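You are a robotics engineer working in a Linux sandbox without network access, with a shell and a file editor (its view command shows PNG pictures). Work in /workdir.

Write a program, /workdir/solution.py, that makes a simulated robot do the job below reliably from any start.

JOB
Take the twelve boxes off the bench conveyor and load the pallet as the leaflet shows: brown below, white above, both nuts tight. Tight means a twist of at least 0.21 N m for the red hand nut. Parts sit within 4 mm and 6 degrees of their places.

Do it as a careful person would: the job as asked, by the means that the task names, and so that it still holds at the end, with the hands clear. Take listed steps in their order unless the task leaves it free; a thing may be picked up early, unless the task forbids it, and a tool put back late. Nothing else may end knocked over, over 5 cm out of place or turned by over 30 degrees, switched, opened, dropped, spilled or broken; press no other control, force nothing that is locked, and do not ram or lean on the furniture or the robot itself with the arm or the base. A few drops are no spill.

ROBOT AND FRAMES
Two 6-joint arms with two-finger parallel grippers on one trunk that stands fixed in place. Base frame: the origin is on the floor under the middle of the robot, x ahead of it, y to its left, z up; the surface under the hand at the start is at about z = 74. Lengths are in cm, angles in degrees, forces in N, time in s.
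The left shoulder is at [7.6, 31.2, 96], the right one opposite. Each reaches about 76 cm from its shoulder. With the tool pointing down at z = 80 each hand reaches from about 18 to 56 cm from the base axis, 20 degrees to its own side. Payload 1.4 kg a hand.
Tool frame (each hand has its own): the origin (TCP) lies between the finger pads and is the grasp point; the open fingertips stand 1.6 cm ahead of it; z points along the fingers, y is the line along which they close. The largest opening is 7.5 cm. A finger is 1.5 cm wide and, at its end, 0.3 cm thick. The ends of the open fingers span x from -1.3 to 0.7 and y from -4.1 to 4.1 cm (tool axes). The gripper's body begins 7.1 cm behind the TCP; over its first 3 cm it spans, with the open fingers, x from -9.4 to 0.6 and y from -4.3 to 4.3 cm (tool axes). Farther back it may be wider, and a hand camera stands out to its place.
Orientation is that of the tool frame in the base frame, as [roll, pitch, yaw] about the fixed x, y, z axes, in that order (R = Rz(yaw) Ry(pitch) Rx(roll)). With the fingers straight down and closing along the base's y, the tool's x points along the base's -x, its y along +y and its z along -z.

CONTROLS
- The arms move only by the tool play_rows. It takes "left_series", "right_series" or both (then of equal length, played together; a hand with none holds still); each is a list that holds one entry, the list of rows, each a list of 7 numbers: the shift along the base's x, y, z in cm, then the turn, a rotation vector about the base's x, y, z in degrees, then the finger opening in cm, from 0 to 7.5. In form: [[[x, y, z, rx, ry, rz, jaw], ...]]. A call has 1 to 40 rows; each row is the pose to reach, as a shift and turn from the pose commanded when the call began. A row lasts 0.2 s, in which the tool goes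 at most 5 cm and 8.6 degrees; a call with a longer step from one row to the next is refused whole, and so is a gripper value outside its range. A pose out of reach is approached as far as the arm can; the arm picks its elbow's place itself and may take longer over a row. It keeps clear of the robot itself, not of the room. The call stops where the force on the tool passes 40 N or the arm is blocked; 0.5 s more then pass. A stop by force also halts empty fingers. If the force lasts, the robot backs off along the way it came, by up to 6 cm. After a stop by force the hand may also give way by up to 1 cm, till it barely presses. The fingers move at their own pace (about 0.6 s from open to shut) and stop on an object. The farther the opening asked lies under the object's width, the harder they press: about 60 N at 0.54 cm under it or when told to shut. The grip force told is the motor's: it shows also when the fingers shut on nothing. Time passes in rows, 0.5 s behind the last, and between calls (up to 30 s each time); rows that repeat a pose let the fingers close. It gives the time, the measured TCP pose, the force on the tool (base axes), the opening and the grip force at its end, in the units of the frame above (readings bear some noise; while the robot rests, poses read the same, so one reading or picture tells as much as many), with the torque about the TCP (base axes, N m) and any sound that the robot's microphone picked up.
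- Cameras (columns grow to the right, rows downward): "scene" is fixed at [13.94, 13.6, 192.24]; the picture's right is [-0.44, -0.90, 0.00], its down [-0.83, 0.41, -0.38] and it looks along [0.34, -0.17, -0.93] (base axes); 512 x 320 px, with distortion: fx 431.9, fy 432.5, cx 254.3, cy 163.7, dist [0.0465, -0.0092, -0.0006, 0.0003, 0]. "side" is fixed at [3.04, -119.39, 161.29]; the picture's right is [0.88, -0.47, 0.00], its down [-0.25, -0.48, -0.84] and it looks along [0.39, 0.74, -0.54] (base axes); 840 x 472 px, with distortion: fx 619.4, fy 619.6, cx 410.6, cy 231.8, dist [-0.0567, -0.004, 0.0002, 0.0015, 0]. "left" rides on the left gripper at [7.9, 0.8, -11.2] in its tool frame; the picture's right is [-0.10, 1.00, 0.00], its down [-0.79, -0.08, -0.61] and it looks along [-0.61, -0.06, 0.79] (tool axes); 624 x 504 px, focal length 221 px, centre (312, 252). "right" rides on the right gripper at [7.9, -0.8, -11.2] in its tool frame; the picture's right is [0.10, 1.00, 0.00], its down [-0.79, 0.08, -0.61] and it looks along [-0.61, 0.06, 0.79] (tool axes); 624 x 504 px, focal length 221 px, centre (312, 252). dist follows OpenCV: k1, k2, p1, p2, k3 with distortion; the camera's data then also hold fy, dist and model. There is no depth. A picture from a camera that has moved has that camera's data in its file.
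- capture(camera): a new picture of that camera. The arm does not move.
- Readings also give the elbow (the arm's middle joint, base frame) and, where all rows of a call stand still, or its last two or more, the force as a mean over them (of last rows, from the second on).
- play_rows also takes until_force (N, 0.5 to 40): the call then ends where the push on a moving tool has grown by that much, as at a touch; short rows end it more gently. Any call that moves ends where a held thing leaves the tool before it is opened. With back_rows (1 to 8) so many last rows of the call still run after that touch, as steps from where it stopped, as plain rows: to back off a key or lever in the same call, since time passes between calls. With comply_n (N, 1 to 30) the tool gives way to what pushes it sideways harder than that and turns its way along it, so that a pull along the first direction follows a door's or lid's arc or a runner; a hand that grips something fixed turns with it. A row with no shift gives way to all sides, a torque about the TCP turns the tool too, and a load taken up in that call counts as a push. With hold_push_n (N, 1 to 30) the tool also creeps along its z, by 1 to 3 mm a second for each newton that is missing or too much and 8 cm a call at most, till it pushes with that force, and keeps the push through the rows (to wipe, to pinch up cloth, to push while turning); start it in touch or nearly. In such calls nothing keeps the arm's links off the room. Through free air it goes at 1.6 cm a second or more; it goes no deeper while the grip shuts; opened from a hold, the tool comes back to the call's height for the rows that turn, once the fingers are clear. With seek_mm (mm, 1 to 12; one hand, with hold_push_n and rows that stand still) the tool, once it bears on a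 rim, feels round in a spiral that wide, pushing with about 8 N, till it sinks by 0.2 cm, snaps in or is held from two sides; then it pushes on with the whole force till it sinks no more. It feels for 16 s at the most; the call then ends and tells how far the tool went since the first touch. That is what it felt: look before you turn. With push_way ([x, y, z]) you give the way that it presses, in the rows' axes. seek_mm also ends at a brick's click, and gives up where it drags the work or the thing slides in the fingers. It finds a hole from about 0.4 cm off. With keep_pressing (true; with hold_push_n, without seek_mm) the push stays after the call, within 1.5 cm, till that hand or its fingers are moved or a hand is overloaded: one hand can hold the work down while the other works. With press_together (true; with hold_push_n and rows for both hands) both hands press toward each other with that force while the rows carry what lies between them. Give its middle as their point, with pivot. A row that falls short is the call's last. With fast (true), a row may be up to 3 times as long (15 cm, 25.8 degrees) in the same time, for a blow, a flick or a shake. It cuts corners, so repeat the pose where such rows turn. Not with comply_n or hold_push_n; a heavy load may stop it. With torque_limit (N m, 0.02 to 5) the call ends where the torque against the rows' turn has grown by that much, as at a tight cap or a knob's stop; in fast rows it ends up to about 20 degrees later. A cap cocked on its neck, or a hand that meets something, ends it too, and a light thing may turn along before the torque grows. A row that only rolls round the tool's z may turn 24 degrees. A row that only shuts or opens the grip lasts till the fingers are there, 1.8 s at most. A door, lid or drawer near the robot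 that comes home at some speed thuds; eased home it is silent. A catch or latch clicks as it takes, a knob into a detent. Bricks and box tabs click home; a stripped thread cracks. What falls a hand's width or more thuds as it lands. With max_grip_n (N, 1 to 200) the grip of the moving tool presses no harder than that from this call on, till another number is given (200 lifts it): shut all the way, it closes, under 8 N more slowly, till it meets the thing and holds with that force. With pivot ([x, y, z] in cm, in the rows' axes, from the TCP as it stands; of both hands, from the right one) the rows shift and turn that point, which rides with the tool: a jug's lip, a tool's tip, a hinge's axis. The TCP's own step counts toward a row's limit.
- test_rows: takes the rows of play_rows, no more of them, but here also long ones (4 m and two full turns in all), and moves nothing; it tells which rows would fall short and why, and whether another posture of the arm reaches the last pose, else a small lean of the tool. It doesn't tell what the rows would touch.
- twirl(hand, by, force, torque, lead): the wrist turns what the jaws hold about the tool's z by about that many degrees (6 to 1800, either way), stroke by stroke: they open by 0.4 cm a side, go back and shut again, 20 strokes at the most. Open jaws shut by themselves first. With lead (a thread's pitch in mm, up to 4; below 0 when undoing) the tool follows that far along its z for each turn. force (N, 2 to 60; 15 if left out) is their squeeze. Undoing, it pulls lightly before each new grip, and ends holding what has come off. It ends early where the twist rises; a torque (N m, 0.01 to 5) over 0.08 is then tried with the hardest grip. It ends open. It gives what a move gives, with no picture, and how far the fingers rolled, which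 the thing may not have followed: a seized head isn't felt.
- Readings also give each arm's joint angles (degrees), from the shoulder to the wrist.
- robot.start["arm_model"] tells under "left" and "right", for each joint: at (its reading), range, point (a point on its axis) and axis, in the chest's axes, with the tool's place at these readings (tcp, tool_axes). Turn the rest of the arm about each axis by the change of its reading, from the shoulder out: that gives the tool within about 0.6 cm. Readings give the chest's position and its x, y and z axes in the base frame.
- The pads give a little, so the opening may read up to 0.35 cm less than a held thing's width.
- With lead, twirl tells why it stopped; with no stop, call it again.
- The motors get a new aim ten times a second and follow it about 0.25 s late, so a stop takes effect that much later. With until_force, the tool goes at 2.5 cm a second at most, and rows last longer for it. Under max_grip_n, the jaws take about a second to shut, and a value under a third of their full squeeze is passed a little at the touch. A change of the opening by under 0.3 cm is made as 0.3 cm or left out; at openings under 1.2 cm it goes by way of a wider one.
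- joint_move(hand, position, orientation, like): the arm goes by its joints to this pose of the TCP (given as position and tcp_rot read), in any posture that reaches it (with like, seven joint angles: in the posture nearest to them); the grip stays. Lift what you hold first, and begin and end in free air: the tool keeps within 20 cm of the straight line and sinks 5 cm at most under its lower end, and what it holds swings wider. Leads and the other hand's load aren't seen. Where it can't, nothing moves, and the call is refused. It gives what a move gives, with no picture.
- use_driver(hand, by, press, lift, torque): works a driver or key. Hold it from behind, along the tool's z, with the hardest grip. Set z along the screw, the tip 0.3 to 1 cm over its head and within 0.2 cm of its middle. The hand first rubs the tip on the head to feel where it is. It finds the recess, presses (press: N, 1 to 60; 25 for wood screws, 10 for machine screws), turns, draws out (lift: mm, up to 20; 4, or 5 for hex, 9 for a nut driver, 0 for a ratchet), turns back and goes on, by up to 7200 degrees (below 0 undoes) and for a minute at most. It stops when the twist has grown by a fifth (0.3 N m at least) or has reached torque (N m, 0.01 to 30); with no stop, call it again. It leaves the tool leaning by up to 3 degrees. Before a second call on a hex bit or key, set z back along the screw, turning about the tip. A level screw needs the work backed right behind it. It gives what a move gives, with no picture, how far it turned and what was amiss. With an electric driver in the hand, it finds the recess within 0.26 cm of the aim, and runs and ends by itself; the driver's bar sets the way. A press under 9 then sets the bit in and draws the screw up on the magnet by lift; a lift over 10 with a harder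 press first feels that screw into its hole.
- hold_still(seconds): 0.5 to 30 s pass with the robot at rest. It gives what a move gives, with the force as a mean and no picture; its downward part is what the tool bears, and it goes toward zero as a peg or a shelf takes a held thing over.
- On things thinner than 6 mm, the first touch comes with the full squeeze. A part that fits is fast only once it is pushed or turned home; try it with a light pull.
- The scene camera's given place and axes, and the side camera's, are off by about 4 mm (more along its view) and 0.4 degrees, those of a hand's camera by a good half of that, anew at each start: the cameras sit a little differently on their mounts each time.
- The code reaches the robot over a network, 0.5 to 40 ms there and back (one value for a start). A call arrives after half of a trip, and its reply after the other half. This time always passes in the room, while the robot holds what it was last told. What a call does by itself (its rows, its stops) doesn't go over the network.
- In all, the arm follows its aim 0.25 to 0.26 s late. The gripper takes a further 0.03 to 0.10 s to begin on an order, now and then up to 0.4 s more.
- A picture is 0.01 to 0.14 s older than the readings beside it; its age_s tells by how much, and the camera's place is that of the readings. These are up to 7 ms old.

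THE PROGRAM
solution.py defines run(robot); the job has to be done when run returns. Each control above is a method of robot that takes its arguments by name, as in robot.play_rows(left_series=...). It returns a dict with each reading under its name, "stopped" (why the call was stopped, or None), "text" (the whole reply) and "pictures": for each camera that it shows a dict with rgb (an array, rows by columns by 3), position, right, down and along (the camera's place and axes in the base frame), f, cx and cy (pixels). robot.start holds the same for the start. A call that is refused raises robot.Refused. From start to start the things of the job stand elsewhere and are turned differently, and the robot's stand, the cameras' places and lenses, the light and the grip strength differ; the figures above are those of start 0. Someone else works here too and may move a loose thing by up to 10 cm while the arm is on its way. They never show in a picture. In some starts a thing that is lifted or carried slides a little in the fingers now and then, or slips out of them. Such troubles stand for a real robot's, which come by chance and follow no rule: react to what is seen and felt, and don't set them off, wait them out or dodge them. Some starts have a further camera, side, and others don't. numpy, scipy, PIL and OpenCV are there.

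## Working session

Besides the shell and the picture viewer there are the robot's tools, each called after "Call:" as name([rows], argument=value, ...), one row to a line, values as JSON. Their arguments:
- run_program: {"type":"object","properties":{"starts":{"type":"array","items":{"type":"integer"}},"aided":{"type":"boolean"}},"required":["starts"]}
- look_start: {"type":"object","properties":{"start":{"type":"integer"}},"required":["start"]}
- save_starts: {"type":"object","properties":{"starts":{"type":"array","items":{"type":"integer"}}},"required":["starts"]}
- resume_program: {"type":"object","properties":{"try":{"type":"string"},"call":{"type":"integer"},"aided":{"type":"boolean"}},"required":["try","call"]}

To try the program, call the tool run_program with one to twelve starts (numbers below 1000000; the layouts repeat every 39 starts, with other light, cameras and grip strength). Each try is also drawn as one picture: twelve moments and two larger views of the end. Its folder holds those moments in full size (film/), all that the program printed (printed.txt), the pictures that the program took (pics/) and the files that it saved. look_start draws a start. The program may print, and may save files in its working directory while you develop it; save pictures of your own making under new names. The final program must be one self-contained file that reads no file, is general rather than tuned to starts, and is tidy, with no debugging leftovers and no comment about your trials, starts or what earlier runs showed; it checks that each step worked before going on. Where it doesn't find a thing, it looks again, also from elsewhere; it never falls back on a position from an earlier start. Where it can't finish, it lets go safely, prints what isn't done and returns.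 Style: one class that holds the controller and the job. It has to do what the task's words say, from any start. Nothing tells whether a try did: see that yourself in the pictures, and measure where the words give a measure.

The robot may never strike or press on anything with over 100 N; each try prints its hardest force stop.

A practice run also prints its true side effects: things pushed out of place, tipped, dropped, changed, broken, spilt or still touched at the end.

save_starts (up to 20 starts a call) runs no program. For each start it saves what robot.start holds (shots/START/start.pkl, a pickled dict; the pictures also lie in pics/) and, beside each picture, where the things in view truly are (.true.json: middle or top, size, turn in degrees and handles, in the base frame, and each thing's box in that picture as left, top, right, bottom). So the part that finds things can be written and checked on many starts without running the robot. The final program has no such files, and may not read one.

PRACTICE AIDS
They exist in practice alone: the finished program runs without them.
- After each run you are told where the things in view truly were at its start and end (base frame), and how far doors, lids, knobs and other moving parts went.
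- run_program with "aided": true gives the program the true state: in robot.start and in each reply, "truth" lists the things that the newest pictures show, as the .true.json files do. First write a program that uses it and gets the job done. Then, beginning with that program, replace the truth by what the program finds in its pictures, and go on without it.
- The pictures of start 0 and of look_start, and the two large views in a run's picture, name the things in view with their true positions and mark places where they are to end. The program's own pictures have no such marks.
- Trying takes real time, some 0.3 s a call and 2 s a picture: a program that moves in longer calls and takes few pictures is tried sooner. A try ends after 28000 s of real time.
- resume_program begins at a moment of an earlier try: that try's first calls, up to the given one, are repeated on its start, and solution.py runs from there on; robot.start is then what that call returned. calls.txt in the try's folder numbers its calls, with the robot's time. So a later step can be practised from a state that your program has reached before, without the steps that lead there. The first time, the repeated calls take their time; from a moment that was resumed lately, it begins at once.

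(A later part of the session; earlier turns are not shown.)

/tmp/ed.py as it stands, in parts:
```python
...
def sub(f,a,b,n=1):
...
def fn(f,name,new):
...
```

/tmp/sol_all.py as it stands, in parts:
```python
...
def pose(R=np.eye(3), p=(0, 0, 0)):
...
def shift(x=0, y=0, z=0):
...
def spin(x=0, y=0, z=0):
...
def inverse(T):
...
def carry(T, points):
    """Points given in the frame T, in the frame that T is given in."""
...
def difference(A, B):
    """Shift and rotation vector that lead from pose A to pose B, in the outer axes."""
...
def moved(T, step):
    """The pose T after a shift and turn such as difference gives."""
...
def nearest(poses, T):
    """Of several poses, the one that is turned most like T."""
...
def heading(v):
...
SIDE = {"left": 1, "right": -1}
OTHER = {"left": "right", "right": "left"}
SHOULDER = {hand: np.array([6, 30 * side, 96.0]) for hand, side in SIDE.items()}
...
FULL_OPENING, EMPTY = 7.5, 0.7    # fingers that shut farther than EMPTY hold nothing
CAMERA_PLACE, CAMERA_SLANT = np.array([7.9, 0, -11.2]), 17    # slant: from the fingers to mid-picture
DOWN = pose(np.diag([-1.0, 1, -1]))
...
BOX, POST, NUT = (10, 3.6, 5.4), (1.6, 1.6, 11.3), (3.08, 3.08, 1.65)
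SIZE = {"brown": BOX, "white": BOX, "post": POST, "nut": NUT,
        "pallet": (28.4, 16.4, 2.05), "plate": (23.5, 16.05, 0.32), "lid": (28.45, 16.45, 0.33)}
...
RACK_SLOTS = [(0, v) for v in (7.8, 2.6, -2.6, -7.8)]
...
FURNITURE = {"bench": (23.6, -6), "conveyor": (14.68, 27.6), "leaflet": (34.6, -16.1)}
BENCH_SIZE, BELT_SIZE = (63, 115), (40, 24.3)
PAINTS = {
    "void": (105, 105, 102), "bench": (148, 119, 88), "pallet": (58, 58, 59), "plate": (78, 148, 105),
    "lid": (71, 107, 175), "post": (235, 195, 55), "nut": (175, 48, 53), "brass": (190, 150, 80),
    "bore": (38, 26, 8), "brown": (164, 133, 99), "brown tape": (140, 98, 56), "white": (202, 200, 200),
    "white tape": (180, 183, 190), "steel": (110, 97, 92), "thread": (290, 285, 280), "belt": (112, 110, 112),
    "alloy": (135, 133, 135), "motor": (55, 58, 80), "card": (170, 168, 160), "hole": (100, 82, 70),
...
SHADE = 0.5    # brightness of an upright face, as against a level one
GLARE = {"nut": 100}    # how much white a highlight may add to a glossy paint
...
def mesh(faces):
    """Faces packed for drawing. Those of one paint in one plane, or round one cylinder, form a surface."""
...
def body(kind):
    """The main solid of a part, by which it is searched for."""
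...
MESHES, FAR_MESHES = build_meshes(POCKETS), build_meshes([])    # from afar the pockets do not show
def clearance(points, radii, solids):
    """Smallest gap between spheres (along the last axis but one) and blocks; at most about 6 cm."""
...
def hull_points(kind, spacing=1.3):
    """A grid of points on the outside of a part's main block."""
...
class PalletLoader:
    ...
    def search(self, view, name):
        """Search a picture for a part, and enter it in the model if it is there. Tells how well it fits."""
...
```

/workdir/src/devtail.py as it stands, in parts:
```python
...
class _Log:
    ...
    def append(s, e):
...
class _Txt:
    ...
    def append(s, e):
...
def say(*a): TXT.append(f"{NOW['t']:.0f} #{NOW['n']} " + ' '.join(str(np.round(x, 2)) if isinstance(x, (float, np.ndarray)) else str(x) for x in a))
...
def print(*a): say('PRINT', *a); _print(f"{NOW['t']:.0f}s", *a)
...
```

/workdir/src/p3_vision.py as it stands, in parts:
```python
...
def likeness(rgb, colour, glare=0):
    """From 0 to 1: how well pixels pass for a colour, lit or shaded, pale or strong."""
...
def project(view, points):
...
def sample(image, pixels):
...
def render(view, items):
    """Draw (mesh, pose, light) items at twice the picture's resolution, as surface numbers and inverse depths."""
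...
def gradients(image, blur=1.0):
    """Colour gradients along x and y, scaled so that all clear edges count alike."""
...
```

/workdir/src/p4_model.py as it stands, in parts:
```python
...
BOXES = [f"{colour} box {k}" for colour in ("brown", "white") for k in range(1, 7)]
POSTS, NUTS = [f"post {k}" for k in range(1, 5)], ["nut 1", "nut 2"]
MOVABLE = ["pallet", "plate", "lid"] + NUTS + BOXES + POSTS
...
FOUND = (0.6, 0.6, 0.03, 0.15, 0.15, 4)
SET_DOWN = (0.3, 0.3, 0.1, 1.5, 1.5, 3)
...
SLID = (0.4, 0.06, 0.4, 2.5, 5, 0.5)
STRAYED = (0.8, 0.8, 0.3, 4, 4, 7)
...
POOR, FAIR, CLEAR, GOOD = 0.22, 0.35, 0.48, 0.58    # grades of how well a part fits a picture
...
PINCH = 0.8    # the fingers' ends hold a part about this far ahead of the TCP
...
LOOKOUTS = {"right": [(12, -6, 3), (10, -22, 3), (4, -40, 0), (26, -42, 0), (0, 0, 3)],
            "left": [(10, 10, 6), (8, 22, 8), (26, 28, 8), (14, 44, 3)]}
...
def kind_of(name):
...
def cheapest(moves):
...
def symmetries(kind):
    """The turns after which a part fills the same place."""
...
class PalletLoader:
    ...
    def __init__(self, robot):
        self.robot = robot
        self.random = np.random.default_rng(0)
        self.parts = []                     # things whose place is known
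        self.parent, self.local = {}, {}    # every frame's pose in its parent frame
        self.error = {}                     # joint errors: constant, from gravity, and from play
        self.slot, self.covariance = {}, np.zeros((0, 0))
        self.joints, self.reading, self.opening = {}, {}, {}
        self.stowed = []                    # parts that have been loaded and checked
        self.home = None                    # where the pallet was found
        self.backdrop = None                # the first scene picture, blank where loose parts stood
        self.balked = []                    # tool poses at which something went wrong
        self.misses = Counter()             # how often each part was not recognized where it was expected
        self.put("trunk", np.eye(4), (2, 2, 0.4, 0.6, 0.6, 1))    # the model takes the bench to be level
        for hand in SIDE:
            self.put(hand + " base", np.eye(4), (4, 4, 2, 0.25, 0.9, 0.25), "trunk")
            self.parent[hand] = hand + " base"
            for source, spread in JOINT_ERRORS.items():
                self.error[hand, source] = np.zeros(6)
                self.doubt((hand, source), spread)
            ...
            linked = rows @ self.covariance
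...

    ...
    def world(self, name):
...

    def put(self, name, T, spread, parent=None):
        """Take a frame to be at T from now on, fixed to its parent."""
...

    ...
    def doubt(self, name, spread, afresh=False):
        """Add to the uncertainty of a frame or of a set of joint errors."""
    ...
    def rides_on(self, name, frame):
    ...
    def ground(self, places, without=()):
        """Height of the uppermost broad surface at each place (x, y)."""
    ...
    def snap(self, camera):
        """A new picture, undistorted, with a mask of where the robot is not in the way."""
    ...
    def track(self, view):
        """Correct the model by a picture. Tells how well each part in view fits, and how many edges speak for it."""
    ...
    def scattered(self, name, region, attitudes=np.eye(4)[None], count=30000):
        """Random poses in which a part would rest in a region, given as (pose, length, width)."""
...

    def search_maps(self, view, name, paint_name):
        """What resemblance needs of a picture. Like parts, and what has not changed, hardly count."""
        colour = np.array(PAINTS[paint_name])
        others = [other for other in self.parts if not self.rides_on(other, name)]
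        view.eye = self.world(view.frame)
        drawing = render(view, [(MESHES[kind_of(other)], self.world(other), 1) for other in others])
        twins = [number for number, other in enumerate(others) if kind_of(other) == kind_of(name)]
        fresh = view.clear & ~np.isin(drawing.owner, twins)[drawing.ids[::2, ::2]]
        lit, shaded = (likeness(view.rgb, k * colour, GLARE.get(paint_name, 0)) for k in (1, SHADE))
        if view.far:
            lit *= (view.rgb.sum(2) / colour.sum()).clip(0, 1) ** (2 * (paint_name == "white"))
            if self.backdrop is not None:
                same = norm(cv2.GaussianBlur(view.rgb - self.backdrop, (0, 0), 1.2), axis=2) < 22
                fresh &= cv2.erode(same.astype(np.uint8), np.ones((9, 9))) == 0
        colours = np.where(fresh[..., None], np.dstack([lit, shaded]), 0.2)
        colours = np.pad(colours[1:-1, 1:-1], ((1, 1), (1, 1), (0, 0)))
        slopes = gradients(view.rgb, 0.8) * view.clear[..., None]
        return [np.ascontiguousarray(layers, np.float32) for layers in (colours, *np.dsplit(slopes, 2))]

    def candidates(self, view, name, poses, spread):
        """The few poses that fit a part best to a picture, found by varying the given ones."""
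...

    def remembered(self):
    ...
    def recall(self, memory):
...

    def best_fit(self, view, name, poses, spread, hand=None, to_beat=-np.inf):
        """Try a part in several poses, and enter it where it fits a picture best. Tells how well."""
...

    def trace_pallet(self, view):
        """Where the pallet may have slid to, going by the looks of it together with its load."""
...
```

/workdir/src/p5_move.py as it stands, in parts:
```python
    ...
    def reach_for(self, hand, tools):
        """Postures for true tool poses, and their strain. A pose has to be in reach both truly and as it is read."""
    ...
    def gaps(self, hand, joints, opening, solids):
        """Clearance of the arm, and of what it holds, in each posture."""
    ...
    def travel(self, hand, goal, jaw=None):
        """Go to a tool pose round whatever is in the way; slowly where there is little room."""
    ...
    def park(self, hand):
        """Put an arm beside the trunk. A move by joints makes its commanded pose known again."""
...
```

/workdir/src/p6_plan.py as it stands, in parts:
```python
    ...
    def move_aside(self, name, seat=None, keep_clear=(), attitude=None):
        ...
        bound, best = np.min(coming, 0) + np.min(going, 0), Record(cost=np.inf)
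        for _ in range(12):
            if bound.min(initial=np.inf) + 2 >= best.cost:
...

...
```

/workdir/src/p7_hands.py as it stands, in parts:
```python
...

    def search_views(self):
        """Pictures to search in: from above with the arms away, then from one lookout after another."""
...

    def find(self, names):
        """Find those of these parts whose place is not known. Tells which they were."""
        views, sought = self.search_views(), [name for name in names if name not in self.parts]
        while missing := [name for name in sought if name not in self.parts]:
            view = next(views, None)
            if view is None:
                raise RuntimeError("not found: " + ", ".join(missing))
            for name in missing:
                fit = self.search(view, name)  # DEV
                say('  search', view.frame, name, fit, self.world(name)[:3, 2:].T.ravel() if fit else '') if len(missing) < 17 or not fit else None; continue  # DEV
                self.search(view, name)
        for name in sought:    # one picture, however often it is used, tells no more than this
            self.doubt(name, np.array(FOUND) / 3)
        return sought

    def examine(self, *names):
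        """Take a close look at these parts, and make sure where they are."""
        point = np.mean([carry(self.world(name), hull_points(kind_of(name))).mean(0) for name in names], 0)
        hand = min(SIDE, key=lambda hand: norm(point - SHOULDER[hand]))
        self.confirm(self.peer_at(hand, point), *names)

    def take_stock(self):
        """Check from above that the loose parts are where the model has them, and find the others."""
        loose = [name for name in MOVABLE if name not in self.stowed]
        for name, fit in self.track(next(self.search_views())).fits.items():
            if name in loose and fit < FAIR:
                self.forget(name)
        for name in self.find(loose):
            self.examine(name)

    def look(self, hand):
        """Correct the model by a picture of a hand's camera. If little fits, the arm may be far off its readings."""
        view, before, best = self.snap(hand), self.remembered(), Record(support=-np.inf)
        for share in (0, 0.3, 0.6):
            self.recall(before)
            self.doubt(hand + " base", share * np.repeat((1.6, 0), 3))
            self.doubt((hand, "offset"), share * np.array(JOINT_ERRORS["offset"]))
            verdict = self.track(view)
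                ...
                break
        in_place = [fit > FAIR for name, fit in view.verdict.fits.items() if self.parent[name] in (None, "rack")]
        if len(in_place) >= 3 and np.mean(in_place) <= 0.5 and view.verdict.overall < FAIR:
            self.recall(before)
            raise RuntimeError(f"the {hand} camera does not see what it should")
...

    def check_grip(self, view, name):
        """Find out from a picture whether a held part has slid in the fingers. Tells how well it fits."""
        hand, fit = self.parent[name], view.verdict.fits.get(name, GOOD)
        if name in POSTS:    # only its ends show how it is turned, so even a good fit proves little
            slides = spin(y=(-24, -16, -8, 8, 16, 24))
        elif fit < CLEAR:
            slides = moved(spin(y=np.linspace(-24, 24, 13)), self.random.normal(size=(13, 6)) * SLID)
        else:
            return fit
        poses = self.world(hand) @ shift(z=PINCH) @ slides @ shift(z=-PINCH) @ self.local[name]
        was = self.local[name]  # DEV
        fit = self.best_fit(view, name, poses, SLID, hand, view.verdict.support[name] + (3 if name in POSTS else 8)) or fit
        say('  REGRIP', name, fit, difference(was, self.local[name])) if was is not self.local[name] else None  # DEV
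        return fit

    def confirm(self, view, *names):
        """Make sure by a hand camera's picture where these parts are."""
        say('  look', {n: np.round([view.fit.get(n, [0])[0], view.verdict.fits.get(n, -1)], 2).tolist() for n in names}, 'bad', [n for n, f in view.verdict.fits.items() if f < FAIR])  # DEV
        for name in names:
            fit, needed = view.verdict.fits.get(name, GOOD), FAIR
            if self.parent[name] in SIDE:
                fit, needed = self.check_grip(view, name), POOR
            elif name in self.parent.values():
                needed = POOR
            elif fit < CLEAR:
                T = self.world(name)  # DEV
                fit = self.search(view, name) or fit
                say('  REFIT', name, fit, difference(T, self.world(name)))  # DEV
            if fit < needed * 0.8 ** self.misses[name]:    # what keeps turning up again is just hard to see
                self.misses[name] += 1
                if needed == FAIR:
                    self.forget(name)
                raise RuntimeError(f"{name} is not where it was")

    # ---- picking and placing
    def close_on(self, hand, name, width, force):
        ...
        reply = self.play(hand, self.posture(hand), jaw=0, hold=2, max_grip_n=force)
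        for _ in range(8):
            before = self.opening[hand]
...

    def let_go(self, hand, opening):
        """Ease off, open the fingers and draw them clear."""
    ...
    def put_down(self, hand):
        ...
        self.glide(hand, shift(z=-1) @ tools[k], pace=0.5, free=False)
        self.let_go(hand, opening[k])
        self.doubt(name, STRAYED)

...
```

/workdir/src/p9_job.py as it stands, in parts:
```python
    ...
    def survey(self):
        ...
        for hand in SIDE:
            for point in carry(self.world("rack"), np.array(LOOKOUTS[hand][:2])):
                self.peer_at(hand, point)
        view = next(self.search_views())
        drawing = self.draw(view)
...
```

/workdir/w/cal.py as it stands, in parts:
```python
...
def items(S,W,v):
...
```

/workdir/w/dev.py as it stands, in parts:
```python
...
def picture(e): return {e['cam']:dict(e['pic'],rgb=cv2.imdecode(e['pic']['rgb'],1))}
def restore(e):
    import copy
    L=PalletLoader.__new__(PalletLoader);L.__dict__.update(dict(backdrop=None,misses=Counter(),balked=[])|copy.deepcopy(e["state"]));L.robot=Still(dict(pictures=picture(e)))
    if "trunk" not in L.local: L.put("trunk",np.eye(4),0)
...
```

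```bash
cd /workdir; for f in runs/026_*/log.txt; do grep -B3 "REFIT" $f | grep -E "look|REFIT" | grep -B1 REFIT | grep -v '^--' | sed "s|^|${f:14:3} |" | sed -E 's/ bad .*//' | cut -c1-120; done | grep REFIT | awk '{$2="";print}' | sed 's/REFIT //' | paste - - | head -50; python - <<'E'
import glob,re,ast,collections,numpy as np
D=collections.defaultdict(list)
for f in glob.glob('/workdir/runs/026_*/log.txt'):
    prev=''
    for l in open(f):
        m=re.search(r'look (\{.*\}) bad',l)
        if m:
            d=ast.literal_eval(m.group(1))
            cat='over' if 'MOVE' in prev or 'HAUL' in prev or 'STROKE' in prev else 'hover' if len(d)==2 and 'pallet' in d else 'placed' if re.search('down|home|wiggled',prev) else 'examine'
            for n,(c,v) in d.items():
                if v>=0: D[cat,n.split()[0]].append(v)
        if not re.search('REALIGN|REGRIP|ROBOT|RSS',l): prev=l
for k in sorted(D): v=np.sort(D[k]); print(k,len(v),'med',np.median(v),'low',v[:9])
E
```

```text
14/  #21 nut 1 0.0 [0. 0. 0. 0. 0. 0.]	14/  #233 brown box 4 0.64 [ 0.71 -0.31 -0.06 -0.13 -0.34 0.02]
14/  #379 white box 3 0.52 [ -5.26 14.26 -4.06 -27.45 -16.69 -75.6 ]	14/  #381 white box 3 0.58 [ 6.32 -13.69 3.48 25.16 15.68 74.85]
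14/  #383 white box 3 0.58 [-0.24 0.34 -0.06 0.87 2.01 0.52]	16/  #34 nut 2 0.67 [-0.69 7.56 0.01 0.55 -0.39 -3.5 ]
17/  #192 plate 0.63 [-0.06 -0.1 -0.06 0.2 0.46 -0.25]	17/  #329 white box 2 0.38 [ 0.17 0.1 -0.09 0.58 -0.54 0.84]
17/  #458 post 3 0.46 [ 0.15 0.04 -0.68 0.13 -2.71 2.36]	17/  #494 post 4 0.37 [ 13.39 -8.02 -0.93 -23.91 -67.24 -17.92]
17/  #496 post 4 0.0 [0. 0. 0. 0. 0. 0.]	17/  #505 post 4 0.51 [ -5.25 6.03 1.42 27.38 17.5 -14.22]
17/  #507 post 4 0.48 [ 6.71 -4.51 -1.69 -10.38 -29.16 -24.52]	17/  #509 post 4 0.7 [-6.74 4.51 1.55 10.31 29.82 24.05]
17/  #511 post 4 0.44 [ 1.1 -0.9 -1.86 -0.56 -2.28 -23.2 ]	17/  #527 post 4 0.47 [-1.09 1.21 1.8 0.52 1.69 23.31]
17/  #529 post 4 0.37 [ 9.07 -7.05 -1.32 -15.67 -37.77 -22.9 ]	17/  #531 post 4 0.43 [ -2.12 0.37 0.89 -14.27 15.24 18.1 ]
17/  #533 post 4 0.61 [-6.99 6.43 0.61 24.36 28.69 3.49]	2/l  #34 nut 2 0.66 [-3.28 -4.62 -0.08 -0.04 -0.64 -8.35]
2/l  #36 nut 2 0.6 [-0.91 -1.16 0.53 -0.63 -0.3 6.52]	2/l  #189 white box 4 0.4 [ -2.46 7.47 3.42 60.24 71.47 -80.76]
2/l  #191 brown box 5 0.27 [0. 0. 0. 0. 0. 0.]	2/l  #198 brown box 5 0.17 [0. 0. 0. 0. 0. 0.]
2/l  #205 brown box 5 0.37 [-0.08 0.04 0.06 0.1 0.25 0.04]	26/  #264 brown box 5 0.43 [ 0.4 0.03 0.15 -0.19 -4.25 0.63]
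26/  #426 post 1 0.49 [-0.05 -0.04 -0.05 0.07 0.87 0.11]	26/  #447 post 2 0.46 [-0.44 0.02 0.1 0.01 1.88 0.37]
29/  #34 pallet 0.72 [-0.01 -0.02 0.01 -0.02 -0.06 -0.03]	29/  #62 pallet 0.67 [ 0.01 -0.11 -0. -0.07 0.1 -0.35]
29/  #186 plate 0.65 [-0.13 -0.13 -0.06 0.03 -0.01 0.21]	29/  #202 plate 0.65 [-0.13 0.01 0.08 -0.23 -0.94 0.08]
29/  #252 white box 2 0.3 [0. 0. 0. 0. 0. 0.]	29/  #267 white box 2 0.5 [ 12.52 7.69 -1.68 -83.06 81.61 56.59]
29/  #283 white box 6 0.35 [ 0.01 0.02 0.03 0.09 -0.11 -0. ]	29/  #320 white box 2 0.38 [ -4.33 -6.03 3.92 -158.26 0.33 -3.33]
29/  #334 white box 2 0.31 [0. 0. 0. 0. 0. 0.]	29/  #457 nut 1 0.61 [-0.45 -0.05 -0.09 1.32 1.8 -1.28]
3/l  #43 pallet 0.72 [-0.13 -0.06 0.05 -0.04 -0.08 -0.09]	3/l  #65 brown box 6 0.73 [-1.2 0.06 0.05 0.78 0.9 0.08]
3/l  #90 brown box 6 0.69 [ 1.23 -0.05 0.01 -0.53 -1.57 0.06]	3/l  #260 brown box 5 0.48 [ 0.1 -0.01 -0.08 0.21 -0.33 0.14]
3/l  #270 plate 0.66 [-0.13 -0.01 0.01 0.03 0.08 0.11]	3/l  #299 white box 1 0.49 [0.07 0.1 0.09 0.35 0.08 0.45]
3/l  #446 post 4 0.37 [-0.3 -0.04 0. -0.2 1.67 -1.03]	3/l  #480 post 2 0.4 [-0.52 0.03 0. 0.19 3.18 -1.57]
3/l  #504 post 3 0.5 [ 0.56 0.14 -0.42 0.38 -6.63 7.72]	3/l  #506 post 3 0.63 [-0.49 -0.13 0.36 -0.12 6.06 -8.51]
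3/l  #508 post 3 0.48 [-1.36 -0.01 2.6 0.35 67.04 -2.89]	3/l  #510 post 3 0.7 [ 1.28 0.05 -2.58 2.86 -67.31 7.67]
3/l  #512 post 3 0.5 [-0.51 -0.13 0.14 -0.37 3.38 -2.82]	38/  #142 brown box 3 0.62 [ 2.85 0.78 -0.06 0.8 1.25 0.55]
38/  #217 brown box 6 0.5 [ 0.08 -0.02 0.05 -0.07 -0.94 0.12]	38/  #239 plate 0.66 [-0.12 0.03 0.01 0.04 -0.03 -0.01]
38/  #329 white box 3 0.51 [ -7.46 -4.89 2.71 -82.59 -75.26 -53.51]	38/  #382 white box 3 0.38 [11.67 2.02 -2.65 82.76 82.45 52.84]
38/  #386 white box 3 0.37 [-8.95 5.14 0.22 -1.91 -6.05 20.52]	38/  #388 white box 3 0.6 [ 1.29 -2.75 -0.19 3.71 3.36 4.46]
38/  #439 post 4 0.43 [ 0.65 0.14 -0.36 0.07 -1.32 10.23]	38/  #441 post 4 0.37 [ 3.45 -12.16 -1.48 -40.05 -17.13 -8.38]
38/  #483 post 4 0.59 [ 2.33 9.95 0.22 30.09 -8.92 5.01]	51/  #21 nut 1 0.68 [ 2.68 5.04 -0.19 0.15 0.82 7.84]
51/  #203 plate 0.65 [-0.16 -0.03 0.01 0. -0.13 -0.08]	51/  #217 plate 0.61 [ 0.06 -0.14 -0.05 0.34 -0.25 0.28]
51/  #331 white box 5 0.41 [ 0.01 0.09 -0.02 0.98 -0.35 0.03]	7/l  #50 pallet 0.66 [-0.01 -0.17 0.02 0.15 0.08 -0.11]
7/l  #166 brown box 5 0.62 [ 1.14 -0.27 -0.01 -0.19 -0.39 1.94]	7/l  #201 plate 0.62 [-0.16 -0.09 0.16 -1.09 0.43 -0.66]
('examine', 'brown') 64 med 0.64 low [0.17 0.36 0.43 0.53 0.53 0.53 0.56 0.56 0.56]
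('examine', 'lid') 8 med 0.64 low [0.53 0.57 0.63 0.64 0.64 0.66 0.67 0.68]
('examine', 'nut') 17 med 0.69 low [0.61 0.64 0.65 0.66 0.66 0.67 0.68 0.69 0.69]
('examine', 'pallet') 112 med 0.58 low [0.5  0.5  0.51 0.51 0.51 0.51 0.51 0.52 0.52]
('examine', 'plate') 9 med 0.62 low [0.45 0.54 0.57 0.61 0.62 0.62 0.64 0.67 0.67]
('examine', 'post') 41 med 0.69 low [0.   0.14 0.2  0.24 0.29 0.56 0.59 0.61 0.63]
('examine', 'white') 58 med 0.62 low [0.37 0.49 0.49 0.49 0.5  0.54 0.54 0.54 0.55]
('hover', 'brown') 69 med 0.65 low [0.43 0.46 0.46 0.48 0.49 0.49 0.51 0.52 0.52]
('hover', 'lid') 8 med 0.59 low [0.57 0.57 0.58 0.59 0.59 0.6  0.64 0.72]
('hover', 'nut') 17 med 0.65 low [0.43 0.51 0.59 0.6  0.61 0.63 0.64 0.65 0.65]
('hover', 'pallet') 225 med 0.51 low [0.33 0.35 0.36 0.36 0.36 0.36 0.37 0.37 0.37]
('hover', 'plate') 15 med 0.65 low [0.31 0.6  0.61 0.63 0.64 0.64 0.65 0.65 0.65]
('hover', 'post') 49 med 0.58 low [0.05 0.29 0.31 0.33 0.33 0.34 0.37 0.37 0.41]
('hover', 'white') 74 med 0.615 low [0.15 0.19 0.26 0.36 0.37 0.37 0.41 0.44 0.44]
('over', 'brown') 82 med 0.65 low [0.07 0.27 0.35 0.41 0.49 0.49 0.52 0.52 0.53]
('over', 'lid') 8 med 0.695 low [0.63 0.67 0.69 0.69 0.7  0.72 0.73 0.74]
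('over', 'nut') 34 med 0.65 low [0.   0.   0.   0.   0.   0.22 0.54 0.58 0.59]
('over', 'pallet') 39 med 0.62 low [0.31 0.32 0.33 0.34 0.38 0.4  0.4  0.41 0.42]
('over', 'plate') 9 med 0.45 low [0.36 0.4  0.41 0.43 0.45 0.51 0.62 0.65 0.65]
('over', 'post') 50 med 0.595 low [0.   0.   0.   0.05 0.05 0.15 0.17 0.18 0.22]
('over', 'white') 87 med 0.57 low [0.   0.   0.04 0.05 0.09 0.16 0.26 0.27 0.3 ]
('placed', 'brown') 73 med 0.69 low [0.27 0.35 0.42 0.46 0.53 0.55 0.56 0.57 0.58]
('placed', 'lid') 8 med 0.6699999999999999 low [0.58 0.61 0.64 0.65 0.69 0.7  0.73 0.74]
('placed', 'nut') 29 med 0.68 low [0.52 0.54 0.54 0.56 0.59 0.59 0.6  0.63 0.64]
('placed', 'plate') 9 med 0.61 low [0.44 0.48 0.49 0.6  0.61 0.62 0.62 0.64 0.66]
('placed', 'post') 38 med 0.655 low [0.37 0.44 0.51 0.53 0.55 0.55 0.6  0.61 0.62]
('placed', 'white') 69 med 0.66 low [0.36 0.5  0.53 0.53 0.54 0.54 0.54 0.55 0.56]
```

```bash
cd /workdir; cp -r src src_v26; cat w/ed.py; sed -n 1,60p src/p1_geometry.py; grep -n "^def \|^[A-Z_]* =\|^[A-Z_, ]* =" src/p1_geometry.py | sed -n 8,50p; cat w/t21.py
```

```text
import re
def sub(f,a,b,n=1):
    s=open('/workdir/src/'+f).read();assert s.count(a)>=1 and (n==0 or s.count(a)==n),(f,s.count(a),a[:70]);open('/workdir/src/'+f,'w').write(s.replace(a,b))
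def fn(f,name,new):
    "replace function/method `name` in file f"
    s=open('/workdir/src/'+f).read();m=re.search(r'^( *)def '+name+r'\(',s,re.M);assert m,name
    ind=m.group(1);e=re.search(r'\n\n+(?= {0,%d}[^ \n])'%len(ind),s[m.start():])
    end=m.start()+e.start() if e else len(s.rstrip('\n'))
    open('/workdir/src/'+f,'w').write(s[:m.start()]+new.strip('\n')+s[end:] if new else s[:m.start()]+s[end:].lstrip('\n'))
"""Load the coupon pallet: brown boxes, layer plate, white boxes, corner posts, lid and hand nuts.

The program keeps a 3-D model of the bench. Every picture is compared with a drawing of that model,
and a Kalman filter corrects the poses of the parts together with the errors of arms and cameras.
Grips and paths are planned in the model; each step is checked by sight and by where the hand rests.

Lengths are in cm, angles in degrees. A pose is a 4 x 4 matrix; most helpers take stacks of them.
"""
from collections import Counter
from contextlib import suppress
from itertools import product
from types import SimpleNamespace as Record

import cv2
import numpy as np
from numpy.linalg import norm, solve
from scipy.sparse.csgraph import dijkstra
from scipy.spatial.transform import Rotation

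# ------------------------------------------------------------------------------------------ poses


def vector(x, y, z):
    return np.stack(np.broadcast_arrays(x, y, z), -1).astype(float)


def pose(R=np.eye(3), p=(0, 0, 0)):
    T = np.zeros(np.broadcast_shapes(np.shape(R)[:-2], np.shape(p)[:-1]) + (4, 4))
    T[..., :3, :3], T[..., :3, 3], T[..., 3, 3] = R, p, 1
    return T


def shift(x=0, y=0, z=0):
    return pose(p=vector(x, y, z))


def spin(x=0, y=0, z=0):
    v = vector(x, y, z)
    return pose(Rotation.from_rotvec(v.reshape(-1, 3), degrees=True).as_matrix().reshape(*v.shape, 3))


def inverse(T):
    R = np.swapaxes(T[..., :3, :3], -1, -2)
    return pose(R, -(R @ T[..., :3, 3:])[..., 0])


def carry(T, points):
    """Points given in the frame T, in the frame that T is given in."""
    return points @ np.swapaxes(T[..., :3, :3], -1, -2) + T[..., None, :3, 3]


def difference(A, B):
    """Shift and rotation vector that lead from pose A to pose B, in the outer axes."""
    R = B[..., :3, :3] @ np.swapaxes(A[..., :3, :3], -1, -2)
    turn = Rotation.from_matrix(R.reshape(-1, 3, 3)).as_rotvec(degrees=True).reshape(R.shape[:-1])
    return np.concatenate([B[..., :3, 3] - A[..., :3, 3], turn], -1)


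def moved(T, step):
    """The pose T after a shift and turn such as difference gives."""
47:def carry(T, points):
52:def difference(A, B):
54:    R = B[..., :3, :3] @ np.swapaxes(A[..., :3, :3], -1, -2)
59:def moved(T, step):
65:def nearest(poses, T):
70:def twist_basis(T):
72:    R = T[:3, :3]
76:def heading(v):
80:def levelled(T):
89:SIDE = {"left": 1, "right": -1}
90:OTHER = {"left": "right", "right": "left"}
91:SHOULDER = {hand: np.array([6, 30 * side, 96.0]) for hand, side in SIDE.items()}
92:SHOULDER_OUT, UPPER_ARM, FOREARM, WRIST_LINK, FOREARM_BEND = 2.0, 26.4, 25.224, 7.4, np.radians(13.761)
93:WRIST_TO_TCP = np.array([4.4, 0, 16.63])
95:JOINT_MIN = np.array([-120, -60, 26, -86, -84, -115.0])
96:JOINT_MAX = np.array([120, 115, 165, 86, 84, 115.0])
97:REST = {hand: np.array([92 * side, -15, 100, 75, 0, 0]) for hand, side in SIDE.items()}
98:FRICTION_LAG = np.array([0.18, 0.38, 0.08, 0.22, 0.2, 0.23])
99:FULL_OPENING, EMPTY = 7.5, 0.7    # fingers that shut farther than EMPTY hold nothing
100:CAMERA_PLACE, CAMERA_SLANT = np.array([7.9, 0, -11.2]), 17    # slant: from the fingers to mid-picture
101:DOWN = pose(np.diag([-1.0, 1, -1]))
104:def arm_links(hand, joints):
115:    R = np.stack([x, np.cross(z, x), z], -1)
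121:def forward(hand, joints):
125:def backward(hand, T):
144:def jacobian(hand, joints):
149:def gravity_load(hand, joints):
156:def strain(joints):
163:FINGER = ((1.62, -0.5, 0.26), (0.8, -1.1, 0.4), (0, -1.7, 0.5), (-1, -2.7, 0.62), (-2, -3.7, 0.85),
165:FINGERTIPS_DOWN = DOWN @ shift(z=-FINGER[0][0])
167:GRIPPER_BODY = np.array(
173:def gripper_spheres(hand, opening):
# initial scene search vs truth
from dev import *
S.say=lambda *a:0
ims=[]
for d in sys.argv[1:]:
    sh=shots(d);e=sh[1];tr=e['truth'];out=[]
    for rep in range(2):
      L=restore(e);v=L.snap('scene')
      if rep: L.random=np.random.default_rng(5)
      for n in MOVABLE[:17]:
        f=L.search(v,n)
        if not f: out.append(n+' missing');continue
        if n in BOXES:
            err=min(norm(L.world(n)[:2,3]-t['centre'][:2]) for t in tr if t['name'].startswith(n[:5]))
            if err>1.6 or v.scores[0]<.6 or f<.48: out.append(f"{n} err{err:.1f} s{v.scores} f{f:.2f} {L.world(n)[:3,3]}")
      if not rep: ims.append(overlay(v,2))
    print(d,out)
sheet(ims[:2],2)
```

```bash
cd /workdir/w; cat > e1.py <<'E'
from ed import *
fn('p3_vision.py','resemblance','''
def resemblance(view, faces, poses, maps):
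    """From 0 to 1 for each pose: how well a solid there fits the picture, by colour and by edges.

    maps tells for each pixel how like the solid it is in light and in shade, its gradients, and the
    inverse depth behind which the solid would be hidden.
    """
    def unless_hidden(values, points):
        return np.where(sample(maps.screen, points[..., :2]) < points[..., 2], values, 0.4)

    shape, eye = mesh(faces), carry(inverse(poses), view.eye[None, :3, 3])[:, 0]
    colour = area = edge = outline = 1e-6
    for (corners, _), normal, offset in zip(faces, shape.normals, shape.offsets):
        corners, facing, lit = carry(poses, corners), eye @ normal > offset, poses[:, 2:3, :3] @ normal > 0.5
        nearness = 1 / ((corners - view.eye[:3, 3]) @ view.eye[:3, 2]).clip(0.5)
        points = np.dstack([project(view, corners), nearness]).astype(np.float32)
        middle, run = points.mean(1, keepdims=True), np.roll(points, -1, 1) - points
        size = facing * np.abs((points[..., 0] * run[..., 1] - points[..., 1] * run[..., 0]).sum(1))
        inside = np.hstack([middle + share * (points - middle) for share in (0.55, 0.8)])
        alike = np.where(lit, *np.moveaxis(sample(maps.colours, inside[..., :2]), 2, 0))
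        colour, area = colour + size * unless_hidden(alike, inside).mean(1), area + size
        rim, run = np.hstack([points + share * run for share in (0.15, 0.5, 0.85)]), np.tile(run[..., :2], (3, 1))
        slope_x, slope_y = (sample(slopes, rim[..., :2]) for slopes in maps.slopes)
        length = norm(run, axis=2) + 1e-6
        across = norm(slope_x * run[..., 1:] - slope_y * run[..., :1], axis=2) / length
        edge, outline = edge + facing * (length * unless_hidden(across, rim)).sum(1), outline + facing * length.sum(1)
    return colour / (area + 1) * edge / (outline + 3)
''')
fn('p4_model.py','search_maps','''
    def search_maps(self, view, name, paint_name):
        """What resemblance needs of a picture. Like parts, and what has not changed, hardly count."""
        colour = np.array(PAINTS[paint_name])
        others = [other for other in self.parts if not self.rides_on(other, name) and other not in self.doubtful]
        view.eye = self.world(view.frame)
        drawing = render(view, [(MESHES[kind_of(other)], self.world(other), 1) for other in others])
        twins = [number for number, other in enumerate(others) if kind_of(other) == kind_of(name)]
        fresh = view.clear & ~np.isin(drawing.owner, twins)[drawing.ids[::2, ::2]]
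        lit, shaded = (likeness(view.rgb, k * colour, GLARE.get(paint_name, 0)) for k in (1, SHADE))
        if view.far:
            lit *= (view.rgb.sum(2) / colour.sum()).clip(0, 1) ** (2 * (paint_name == "white"))
            if self.backdrop is not None:
                same = norm(cv2.GaussianBlur(view.rgb - self.backdrop, (0, 0), 1.2), axis=2) < 22
                fresh &= cv2.erode(same.astype(np.uint8), np.ones((9, 9))) == 0
        near, slopes = drawing.near[::2, ::2], gradients(view.rgb, 0.8) * view.clear[..., None]
        return Record(colours=np.where(fresh[..., None], np.dstack([lit, shaded]), 0.2).astype(np.float32),
                      screen=np.where(view.clear, near / (1 + 0.8 * near), 3).astype(np.float32),
                      slopes=[np.ascontiguousarray(layers) for layers in np.dsplit(slopes, 2)])
''')
fn('p4_model.py','candidates','''
    def candidates(self, views, name, poses, spread):
        """The few poses that fit a part best to some pictures, found by varying the given ones."""
        faces, size = body(kind_of(name)), np.array(SIZE.get(kind_of(name), (0, 0, 0)))
        middle, core = np.vstack([faces[0][0], faces[1][0]]).mean(0), size.min() / 2 - 0.8
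        all_maps = [self.search_maps(view, name, faces[0][1]) for view in views]
        solids, promise = self.solids([name, *self.doubtful]), self.random.uniform(0.4, 1, len(poses))
        for view, maps in zip(views, all_maps):
            lively = cv2.GaussianBlur(norm(np.dstack(maps.slopes), axis=2), (0, 0), 8) ** 0.3
            likely = np.where(view.clear, cv2.blur(maps.colours.max(2), (5, 5)) * lively, 0.15) + 0.02
            promise *= sample(likely, project(view, carry(poses, middle[None])))[:, 0] ** (1 / len(views))
        poses, faces = poses[np.argsort(-promise)[:6000]], faces[:2] if name in NUTS else faces
        for stride in (2, 1.4, 1, 0.5) * (3 if spread == STRAYED else 1) + (0.25, 0):
            centred = poses @ pose(p=middle)
            scores = np.prod([resemblance(view, faces, poses, maps) for view, maps in zip(views, all_maps)], 0)
            scores = scores ** (1 / len(views)) * (clearance(centred[:, None, :3, 3], core, solids) > 0)
            if spread == STRAYED:    # it must rest on something
                scores *= np.exp(-clearance(carry(poses, hull_points(kind_of(name), 4)), 0, solids) ** 2 / 4)
            # Keep the best of each neighbourhood, so that one spot does not crowd out the others.
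            order, marks = np.argsort(-scores), np.c_[centred[:, :3, 3], np.abs(poses[:, :3, :3]) @ size / 2]
            best = order[np.sort(np.unique(marks[order] // 1.5, axis=0, return_index=True)[1])[:20]]
            steps = stride * np.array(spread) * self.random.normal(size=(50, len(best), 6))
            poses = np.vstack([poses[best], *(moved(centred[best], steps) @ pose(p=-middle))])
        self.scores = scores[best[:3]]  # DEV
        apart = norm(marks[best, None] - marks[best], axis=2) > 1
        worthy = scores[best] > max(0.22, 0.75 * scores.max())
        return [poses[k] for k in range(len(best)) if worthy[k] and apart[k, :k].all()][:4]
''')
fn('p4_model.py','best_fit','''
    def judge(self, views, name):
        """Correct the model by some pictures. Tells how well a part fits those that show it, and their support."""
        fits, support = [], 0
        for view in views:
            verdict = self.track(view)
            if view.far and len(views) == 1:    # from afar a nut or a post shows too few edges to judge by
                verdict.fits = dict.fromkeys(NUTS + POSTS, GOOD) | verdict.fits
            if name in verdict.fits:
                fits.append(min(verdict.fits.get(part, 0) for part in [name] + POSTS * (name == "rack")))
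            support += verdict.support[name] if self.parent[name] in SIDE else sum(verdict.support.values())
        return Record(fit=np.mean(fits or 0), fits=fits, support=support, memory=self.remembered())

    def best_fit(self, views, name, trials, margin=0):
        """Enter a part where it fits some pictures best: as it is, or else by one of the trials (pose, spread)."""
        before = self.remembered()
        best = self.judge(views, name) if name in self.parts else Record(fit=0, fits=[], support=-np.inf)
        best.support, best.memory = best.support + margin, before
        for T, spread in trials:
            self.recall(before)
            in_place = name in self.parts and norm(difference(self.world(name), T)[:3]) < 1
            self.put(name, T, spread, self.parent[name] if in_place or name in map(self.load, SIDE) else None)
            if name in BOXES and self.parent[name] is None:
                self.doubt(name, (0, 0, 0.08, 1, 1, 0))    # it may sit on a rail
            if name == "rack":
                for fixture, place in FURNITURE.items():
                    self.put(fixture, T @ shift(*place), (0.2, 0.2, 0.02, 0.05, 0.05, 0.2), name)
                for post, slot in zip(POSTS, RACK_SLOTS):
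                    self.put(post, T @ shift(*slot, 0.45), (0.04, 0.04, 0.04, 0.5, 0.5, 2), name)
            outcome = self.judge(views, name)
            self.tried = getattr(self, 'tried', [])[-30:] + [(self.world(name), outcome.fits, outcome.support)]  # DEV
            if outcome.fit > FAIR and outcome.support > best.support:
                best = outcome
                if best.fit >= GOOD and views[-1].far:
                    break
        self.recall(best.memory)
        return best
''')
fn('p4_model.py','search','''
    def discover(self, view, name):
        """Search a picture for a part that has not been seen yet, and enter it in the model if it is there."""
        if name == "rack":
            region = shift(40), 70, 140
        else:
            region = (self.world("conveyor"), *BELT_SIZE) if name in BOXES else (self.world("bench"), *BENCH_SIZE)
        poses = self.candidates([view], name, self.scattered(name, region), FOUND)
        return self.best_fit([view], name, [(T @ spin(z=180 * (T[0, 0] < 0)), FOUND) for T in poses]).fit  # DEV
        self.best_fit([view], name, [(T @ spin(z=180 * (T[0, 0] < 0)), FOUND) for T in poses])

    def search(self, views, name, last):
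        """Search pictures for a part that may have been shifted from its last pose, or lie on a side, or lean."""
        falls, guess = 3 if name in BOXES + POSTS else 1, self.world(name)
        nearby, bench = (pose(p=guess[:3, 3]), 24, 24), (self.world("bench"), *BENCH_SIZE)
        lying = spin(x=[0, 90, 0], y=[0, 0, 90])[:falls]
        leaning = (spin(*self.random.normal(0, 7 * falls, (2, 300, 1))) @ lying).reshape(-1, 4, 4)
        trials = [(last, FOUND)] + ([(self.trace_pallet(views[0]), FOUND)] if name == "pallet" else [])
        for region, attitudes, spread in ((nearby, lying, FOUND), (bench, lying, FOUND), (nearby, leaning, STRAYED)):
            for T in self.candidates(views, name, self.scattered(name, region, attitudes), spread):
                T = nearest(T @ symmetries(kind_of(name)), last)
                if all(norm(difference(T, other) / STRAYED) > 1 for other, _ in trials):
                    trials.append((T, spread))
                    if name in BOXES and T[2, 2] < 0.7:    # only tape and label tell its top from its bottom
                        trials.append((T @ shift(z=BOX[2]) @ spin(x=180), spread))
            say('    round', name, len(trials), self.scores)  # DEV
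        return self.best_fit(views, name, trials, margin=3 * len(views))
''')
sub('p4_model.py','''        self.misses = Counter() ''','''        self.doubtful = []                  # parts that may no longer be where the model has them
        self.misses = Counter() ''')
fn('p7_hands.py','search_views','''
    def overview(self):
        """A picture from above with the arms away."""
        for hand in SIDE:
            self.park(hand)
        return self.snap("scene")

    def lookouts(self, hand):
        return carry(self.world("bench") @ inverse(shift(*FURNITURE["bench"])), np.array(LOOKOUTS[hand]))

    def search_views(self):
        """Pictures to search in: from above, then from one lookout after another."""
        yield self.overview()
        for hand in SIDE:
            for point in self.lookouts(hand):
                with suppress(RuntimeError):
                    view = self.peer_at(point, [hand])
                    yield self.snap("scene")
                    yield view
''')
fn('p7_hands.py','find','''
    def find(self, names):
        """Find those of these parts that have not been seen yet."""
        views, sought = self.search_views(), [name for name in names if name not in self.parts]
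        while missing := [name for name in sought if name not in self.parts]:
            view = next(views, None)
            if view is None:
                raise RuntimeError("not found: " + ", ".join(missing))
            for name in missing:
                fit = self.discover(view, name)  # DEV
                say('  search', view.frame, name, fit, self.world(name)[:3, 2:].T.ravel() if fit else '') if len(missing) < 17 or not fit else None; continue  # DEV
                self.discover(view, name)
        for name in sought:    # one picture, however often it is used, tells no more than this
            self.doubt(name, np.array(FOUND) / 3)

    def recover(self, name, overview):
        """Find out where a part has got to. It counts as found when pictures from three sides agree."""
        last, close_ups = self.world(name), []
        beneath = np.r_[last[:2, 3], self.ground(last[None, :2, 3], [name])]
        for number, spot in enumerate([beneath] * 3 + [point for hand in SIDE for point in self.lookouts(hand)]):
            outcome = self.search([overview] + close_ups[-3:], name, last)
            say('  SEARCH', name, len(close_ups), np.array(outcome.fits), self.middle(name), self.world(name)[:3, 2], 'moved', norm(difference(last, self.world(name))[:3]))  # DEV
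            if name in self.parts and outcome.fit < POOR and len(outcome.fits) > 1:
                self.put(name, last, STRAYED)
                self.parts.remove(name)
            if name in self.parts:
                if sum(fit > FAIR for fit in outcome.fits) >= 3 - number // 4:
                    self.doubt(name, np.array(SET_DOWN) / 3)
                    return
                spot = self.middle(name)
            with suppress(RuntimeError):
                view = self.peer_at(spot, unlike=close_ups)
                self.put(f"close-up {len(close_ups) % 3}", self.world(view.frame), np.repeat((0.05, 0.1), 3), "rack")
                view.frame = f"close-up {len(close_ups) % 3}"
                close_ups.append(view)
        raise RuntimeError(f"{name} is not to be found")
''')
fn('p7_hands.py','examine','''
    def examine(self, *names):
        """Take a close look at these parts, and make sure where they are."""
        self.confirm(self.peer_at(np.mean([self.middle(name) for name in names], 0)), *names)
''')
fn('p7_hands.py','take_stock','''
    def take_stock(self):
        """Check from above that the loose parts are where the model has them, and find those in doubt."""
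        overview = self.overview()
        fits = self.track(overview).fits
        self.doubtful = [name for name in MOVABLE if name in self.doubtful or name not in self.parts
                         or fits.get(name, GOOD) < FAIR and name not in self.stowed]
        say('  STOCK', {n: round(fits.get(n, -1), 2) for n in self.doubtful})  # DEV
        while self.doubtful:
            self.recover(self.doubtful[0], overview)
            del self.doubtful[0]
''')
fn('p7_hands.py','check_grip','''
    def check_grip(self, view, name):
        """Find out from a picture whether a held part has slid in the fingers. Tells how well it fits."""
        hand, fit = self.parent[name], view.verdict.fits.get(name, GOOD)
        if name in POSTS:    # only its ends show how it is turned, so even a good fit proves little
            slides = spin(y=(-24, -16, -8, 8, 16, 24))
        elif fit < CLEAR:
            slides = moved(spin(y=np.linspace(-24, 24, 13)), self.random.normal(size=(13, 6)) * SLID)
        else:
            return fit
        poses = self.world(hand) @ shift(z=PINCH) @ slides @ shift(z=-PINCH) @ self.local[name]
        was = self.local[name]  # DEV
        fit = max(fit, self.best_fit([view], name, [(T, SLID) for T in poses], 3 if name in POSTS else 8).fit)
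        say('  REGRIP', name, fit, difference(was, self.local[name])) if was is not self.local[name] else None  # DEV
        return fit
''')
fn('p7_hands.py','confirm','''
    def confirm(self, view, *names):
        """Make sure by a hand camera's picture where these parts are."""
        say('  look', {n: np.round([view.fit.get(n, [0])[0], view.verdict.fits.get(n, -1)], 2).tolist() for n in names}, 'bad', [n for n, f in view.verdict.fits.items() if f < FAIR])  # DEV
        for name in names:
            fit, held = view.verdict.fits.get(name, GOOD), self.parent[name] in SIDE
            needed = POOR if held or name in self.parent.values() else FAIR
            if held:
                fit = self.check_grip(view, name)
            elif fit < CLEAR and needed == FAIR:
                T = self.world(name)  # DEV
                poses = self.world(name) @ shift((0, -0.8, 0.8))
                fit = max(fit, self.best_fit([view], name, [(T, FOUND) for T in poses], 8).fit)
                say('  REFIT', name, fit, difference(T, self.world(name)))  # DEV
            if fit < needed / 2 ** self.misses[name]:    # what keeps turning up again is just hard to see
                self.misses[name] += 1
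                self.doubtful.append(name)
                raise RuntimeError(f"{name} is not where it was")
''')
sub('p4_model.py','''    def put(self, name''','''    def middle(self, name):
        return (self.world(name) @ shift(z=SIZE[kind_of(name)][2] / 2))[:3, 3]

    def put(self, name''')
fn('p5_move.py','peer_at','''
    def peer_at(self, point, hands=SIDE, unlike=()):
        """Take a picture of a point, from a side that an arm finds easy and that some earlier pictures lack."""
        options = []
        for hand in hands:
            aside, slant, distance = self.random.uniform((-70, 20, 25), (70, 60, 40), (600, 3)).T
            eyes = pose(p=point) @ spin(z=heading(point - SHOULDER[hand]) + aside) @ spin(y=-slant) @ shift(z=distance)
            tools, solids = eyes @ spin(y=CAMERA_SLANT) @ DOWN @ pose(p=-CAMERA_PLACE), self.solids()
            joints, cost = self.reach_for(hand, tools)
            usable = np.flatnonzero(np.isfinite(cost))
            if len(usable):
                cost[usable[self.gaps(hand, joints[usable], FULL_OPENING, solids) < 4]] = np.inf
            cost += slant / 15 + distance / 4
            for view in unlike:
                cost += 12 * np.exp(-(norm(eyes[:, :3, 3] - view.eye[:3, 3], axis=1) / 20) ** 2)
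            options.append(Record(cost=cost.min(), hand=hand, tool=tools[cost.argmin()]))
        best = cheapest(options)
        if np.isinf(best.cost):
            raise RuntimeError("no camera can be brought there")
        self.park(OTHER[best.hand])
        self.travel(best.hand, best.tool, FULL_OPENING)
        return self.look(best.hand)
''')
sub('p9_job.py','''            for point in carry(self.world("rack"), np.array(LOOKOUTS[hand][:2])):
                self.peer_at(hand, point)
        view = next(self.search_views())''','''            for point in self.lookouts(hand)[:2]:
                self.peer_at(point, [hand])
        view = self.overview()''')
E
python e1.py; sed -i 's/f=L.search(v,n)/f=L.discover(v,n)/; s/v.scores/L.scores/g' t21.py; time python t21.py $(ls ../runs | grep -E '^026_')
```

```text
Traceback (most recent call last):
  File "/workdir/w/t21.py", line 11, in <module>
    f=L.discover(v,n)
  File "/tmp/sol_all.py", line 1033, in discover
    poses = self.candidates([view], name, self.scattered(name, region), FOUND)
  File "/tmp/sol_all.py", line 948, in candidates
    all_maps = [self.search_maps(view, name, faces[0][1]) for view in views]
                ~~~~~~~~~~~~~~~~^^^^^^^^^^^^^^^^^^^^^^^^^
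  File "/tmp/sol_all.py", line 928, in search_maps
    others = [other for other in self.parts if not self.rides_on(other, name) and other not in self.doubtful]
                                                                                               ^^^^^^^^^^^^^
AttributeError: 'PalletLoader' object has no attribute 'doubtful'

real	0m0.693s
user	0m0.731s
sys	0m0.119s
```

```bash
cd /workdir/w; sed -i 's/balked=\[\])/balked=[],doubtful=[])/' dev.py; time python t21.py $(ls ../runs | grep -E '^026_')
```

```text
026_start14 ['brown box 6 err1.6 s[0.87 0.81 0.74] f0.66 [38.39 26.4  78.89]']
026_start16 []
026_start17 ['brown box 1 err1.6 s[0.89 0.88 0.85] f0.68 [31.25 29.98 78.45]', 'brown box 2 err1.7 s[0.85 0.84 0.83] f0.63 [63.41 29.86 78.54]', 'brown box 4 err1.6 s[0.83 0.83 0.83] f0.64 [57.04 16.71 78.79]']
026_start2 []
026_start26 []
026_start29 []
026_start3 []
026_start38 []
026_start51 []
026_start7 []
real	2m40.587s
user	4m4.407s
sys	0m2.147s
```

```bash
cd /workdir/w; cat > e2.py <<'E'
from ed import *
fn('p7_hands.py','recover','''
    def recover(self, name, overview):
        """Find out where a part has got to. It counts as found when pictures from three sides agree."""
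        last, close_ups = self.world(name), []
        beneath = np.r_[last[:2, 3], self.ground(last[None, :2, 3], [name])]
        for number, spot in enumerate([beneath] * 3 + [point for hand in SIDE for point in self.lookouts(hand)]):
            with suppress(RuntimeError):
                view = self.peer_at(self.middle(name) if name in self.parts else spot, unlike=close_ups)
                self.put(f"close-up {len(close_ups) % 3}", self.world(view.frame), np.repeat((0.05, 0.1), 3), "rack")
                view.frame = f"close-up {len(close_ups) % 3}"
                close_ups.append(view)
            outcome = self.search([overview] + close_ups[-3:], name, last)
            say('  SEARCH', name, len(close_ups), np.array(outcome.fits), self.middle(name), self.world(name)[:3, 2], 'moved', norm(difference(last, self.world(name))[:3]))  # DEV
            self.doubt(name, np.array(SET_DOWN) / 2)
            if sum(fit > FAIR for fit in outcome.fits) >= 3 - number // 4:
                return
            if outcome.fit < POOR and len(outcome.fits) > 1:
                self.put(name, last, STRAYED)
                self.parts.remove(name)
        raise RuntimeError(f"{name} is not to be found")
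''')
sub('p7_hands.py','''        self.let_go(hand, opening[k])
        self.doubt(name, STRAYED)''','''        self.let_go(hand, opening[k])
        self.doubtful.append(name)''')
sub('p7_hands.py','''            needed = POOR if held or name in self.parent.values() else FAIR''','''            needed = POOR / 2 if held else POOR if name in self.parent.values() else FAIR''')
sub('p7_hands.py','''        in_place = [fit > FAIR for name, fit in view.verdict.fits.items() if self.parent[name] in (None, "rack")]
''','''        in_place = [fit > FAIR for name, fit in view.verdict.fits.items()
                    if self.parent[name] in (None, "rack") and name not in self.doubtful]
''')
sub('p6_plan.py','''        if np.isinf(best.cost):
            raise RuntimeError(f"no arm can bring''','''        if np.isinf(best.cost):
            self.doubtful += names
            raise RuntimeError(f"no arm can bring''')
sub('p9_job.py','range(8):','range(12):')
E
python e2.py; cd ../src; ./build.sh x5.py
```

```text
1970 ../solution.py
```

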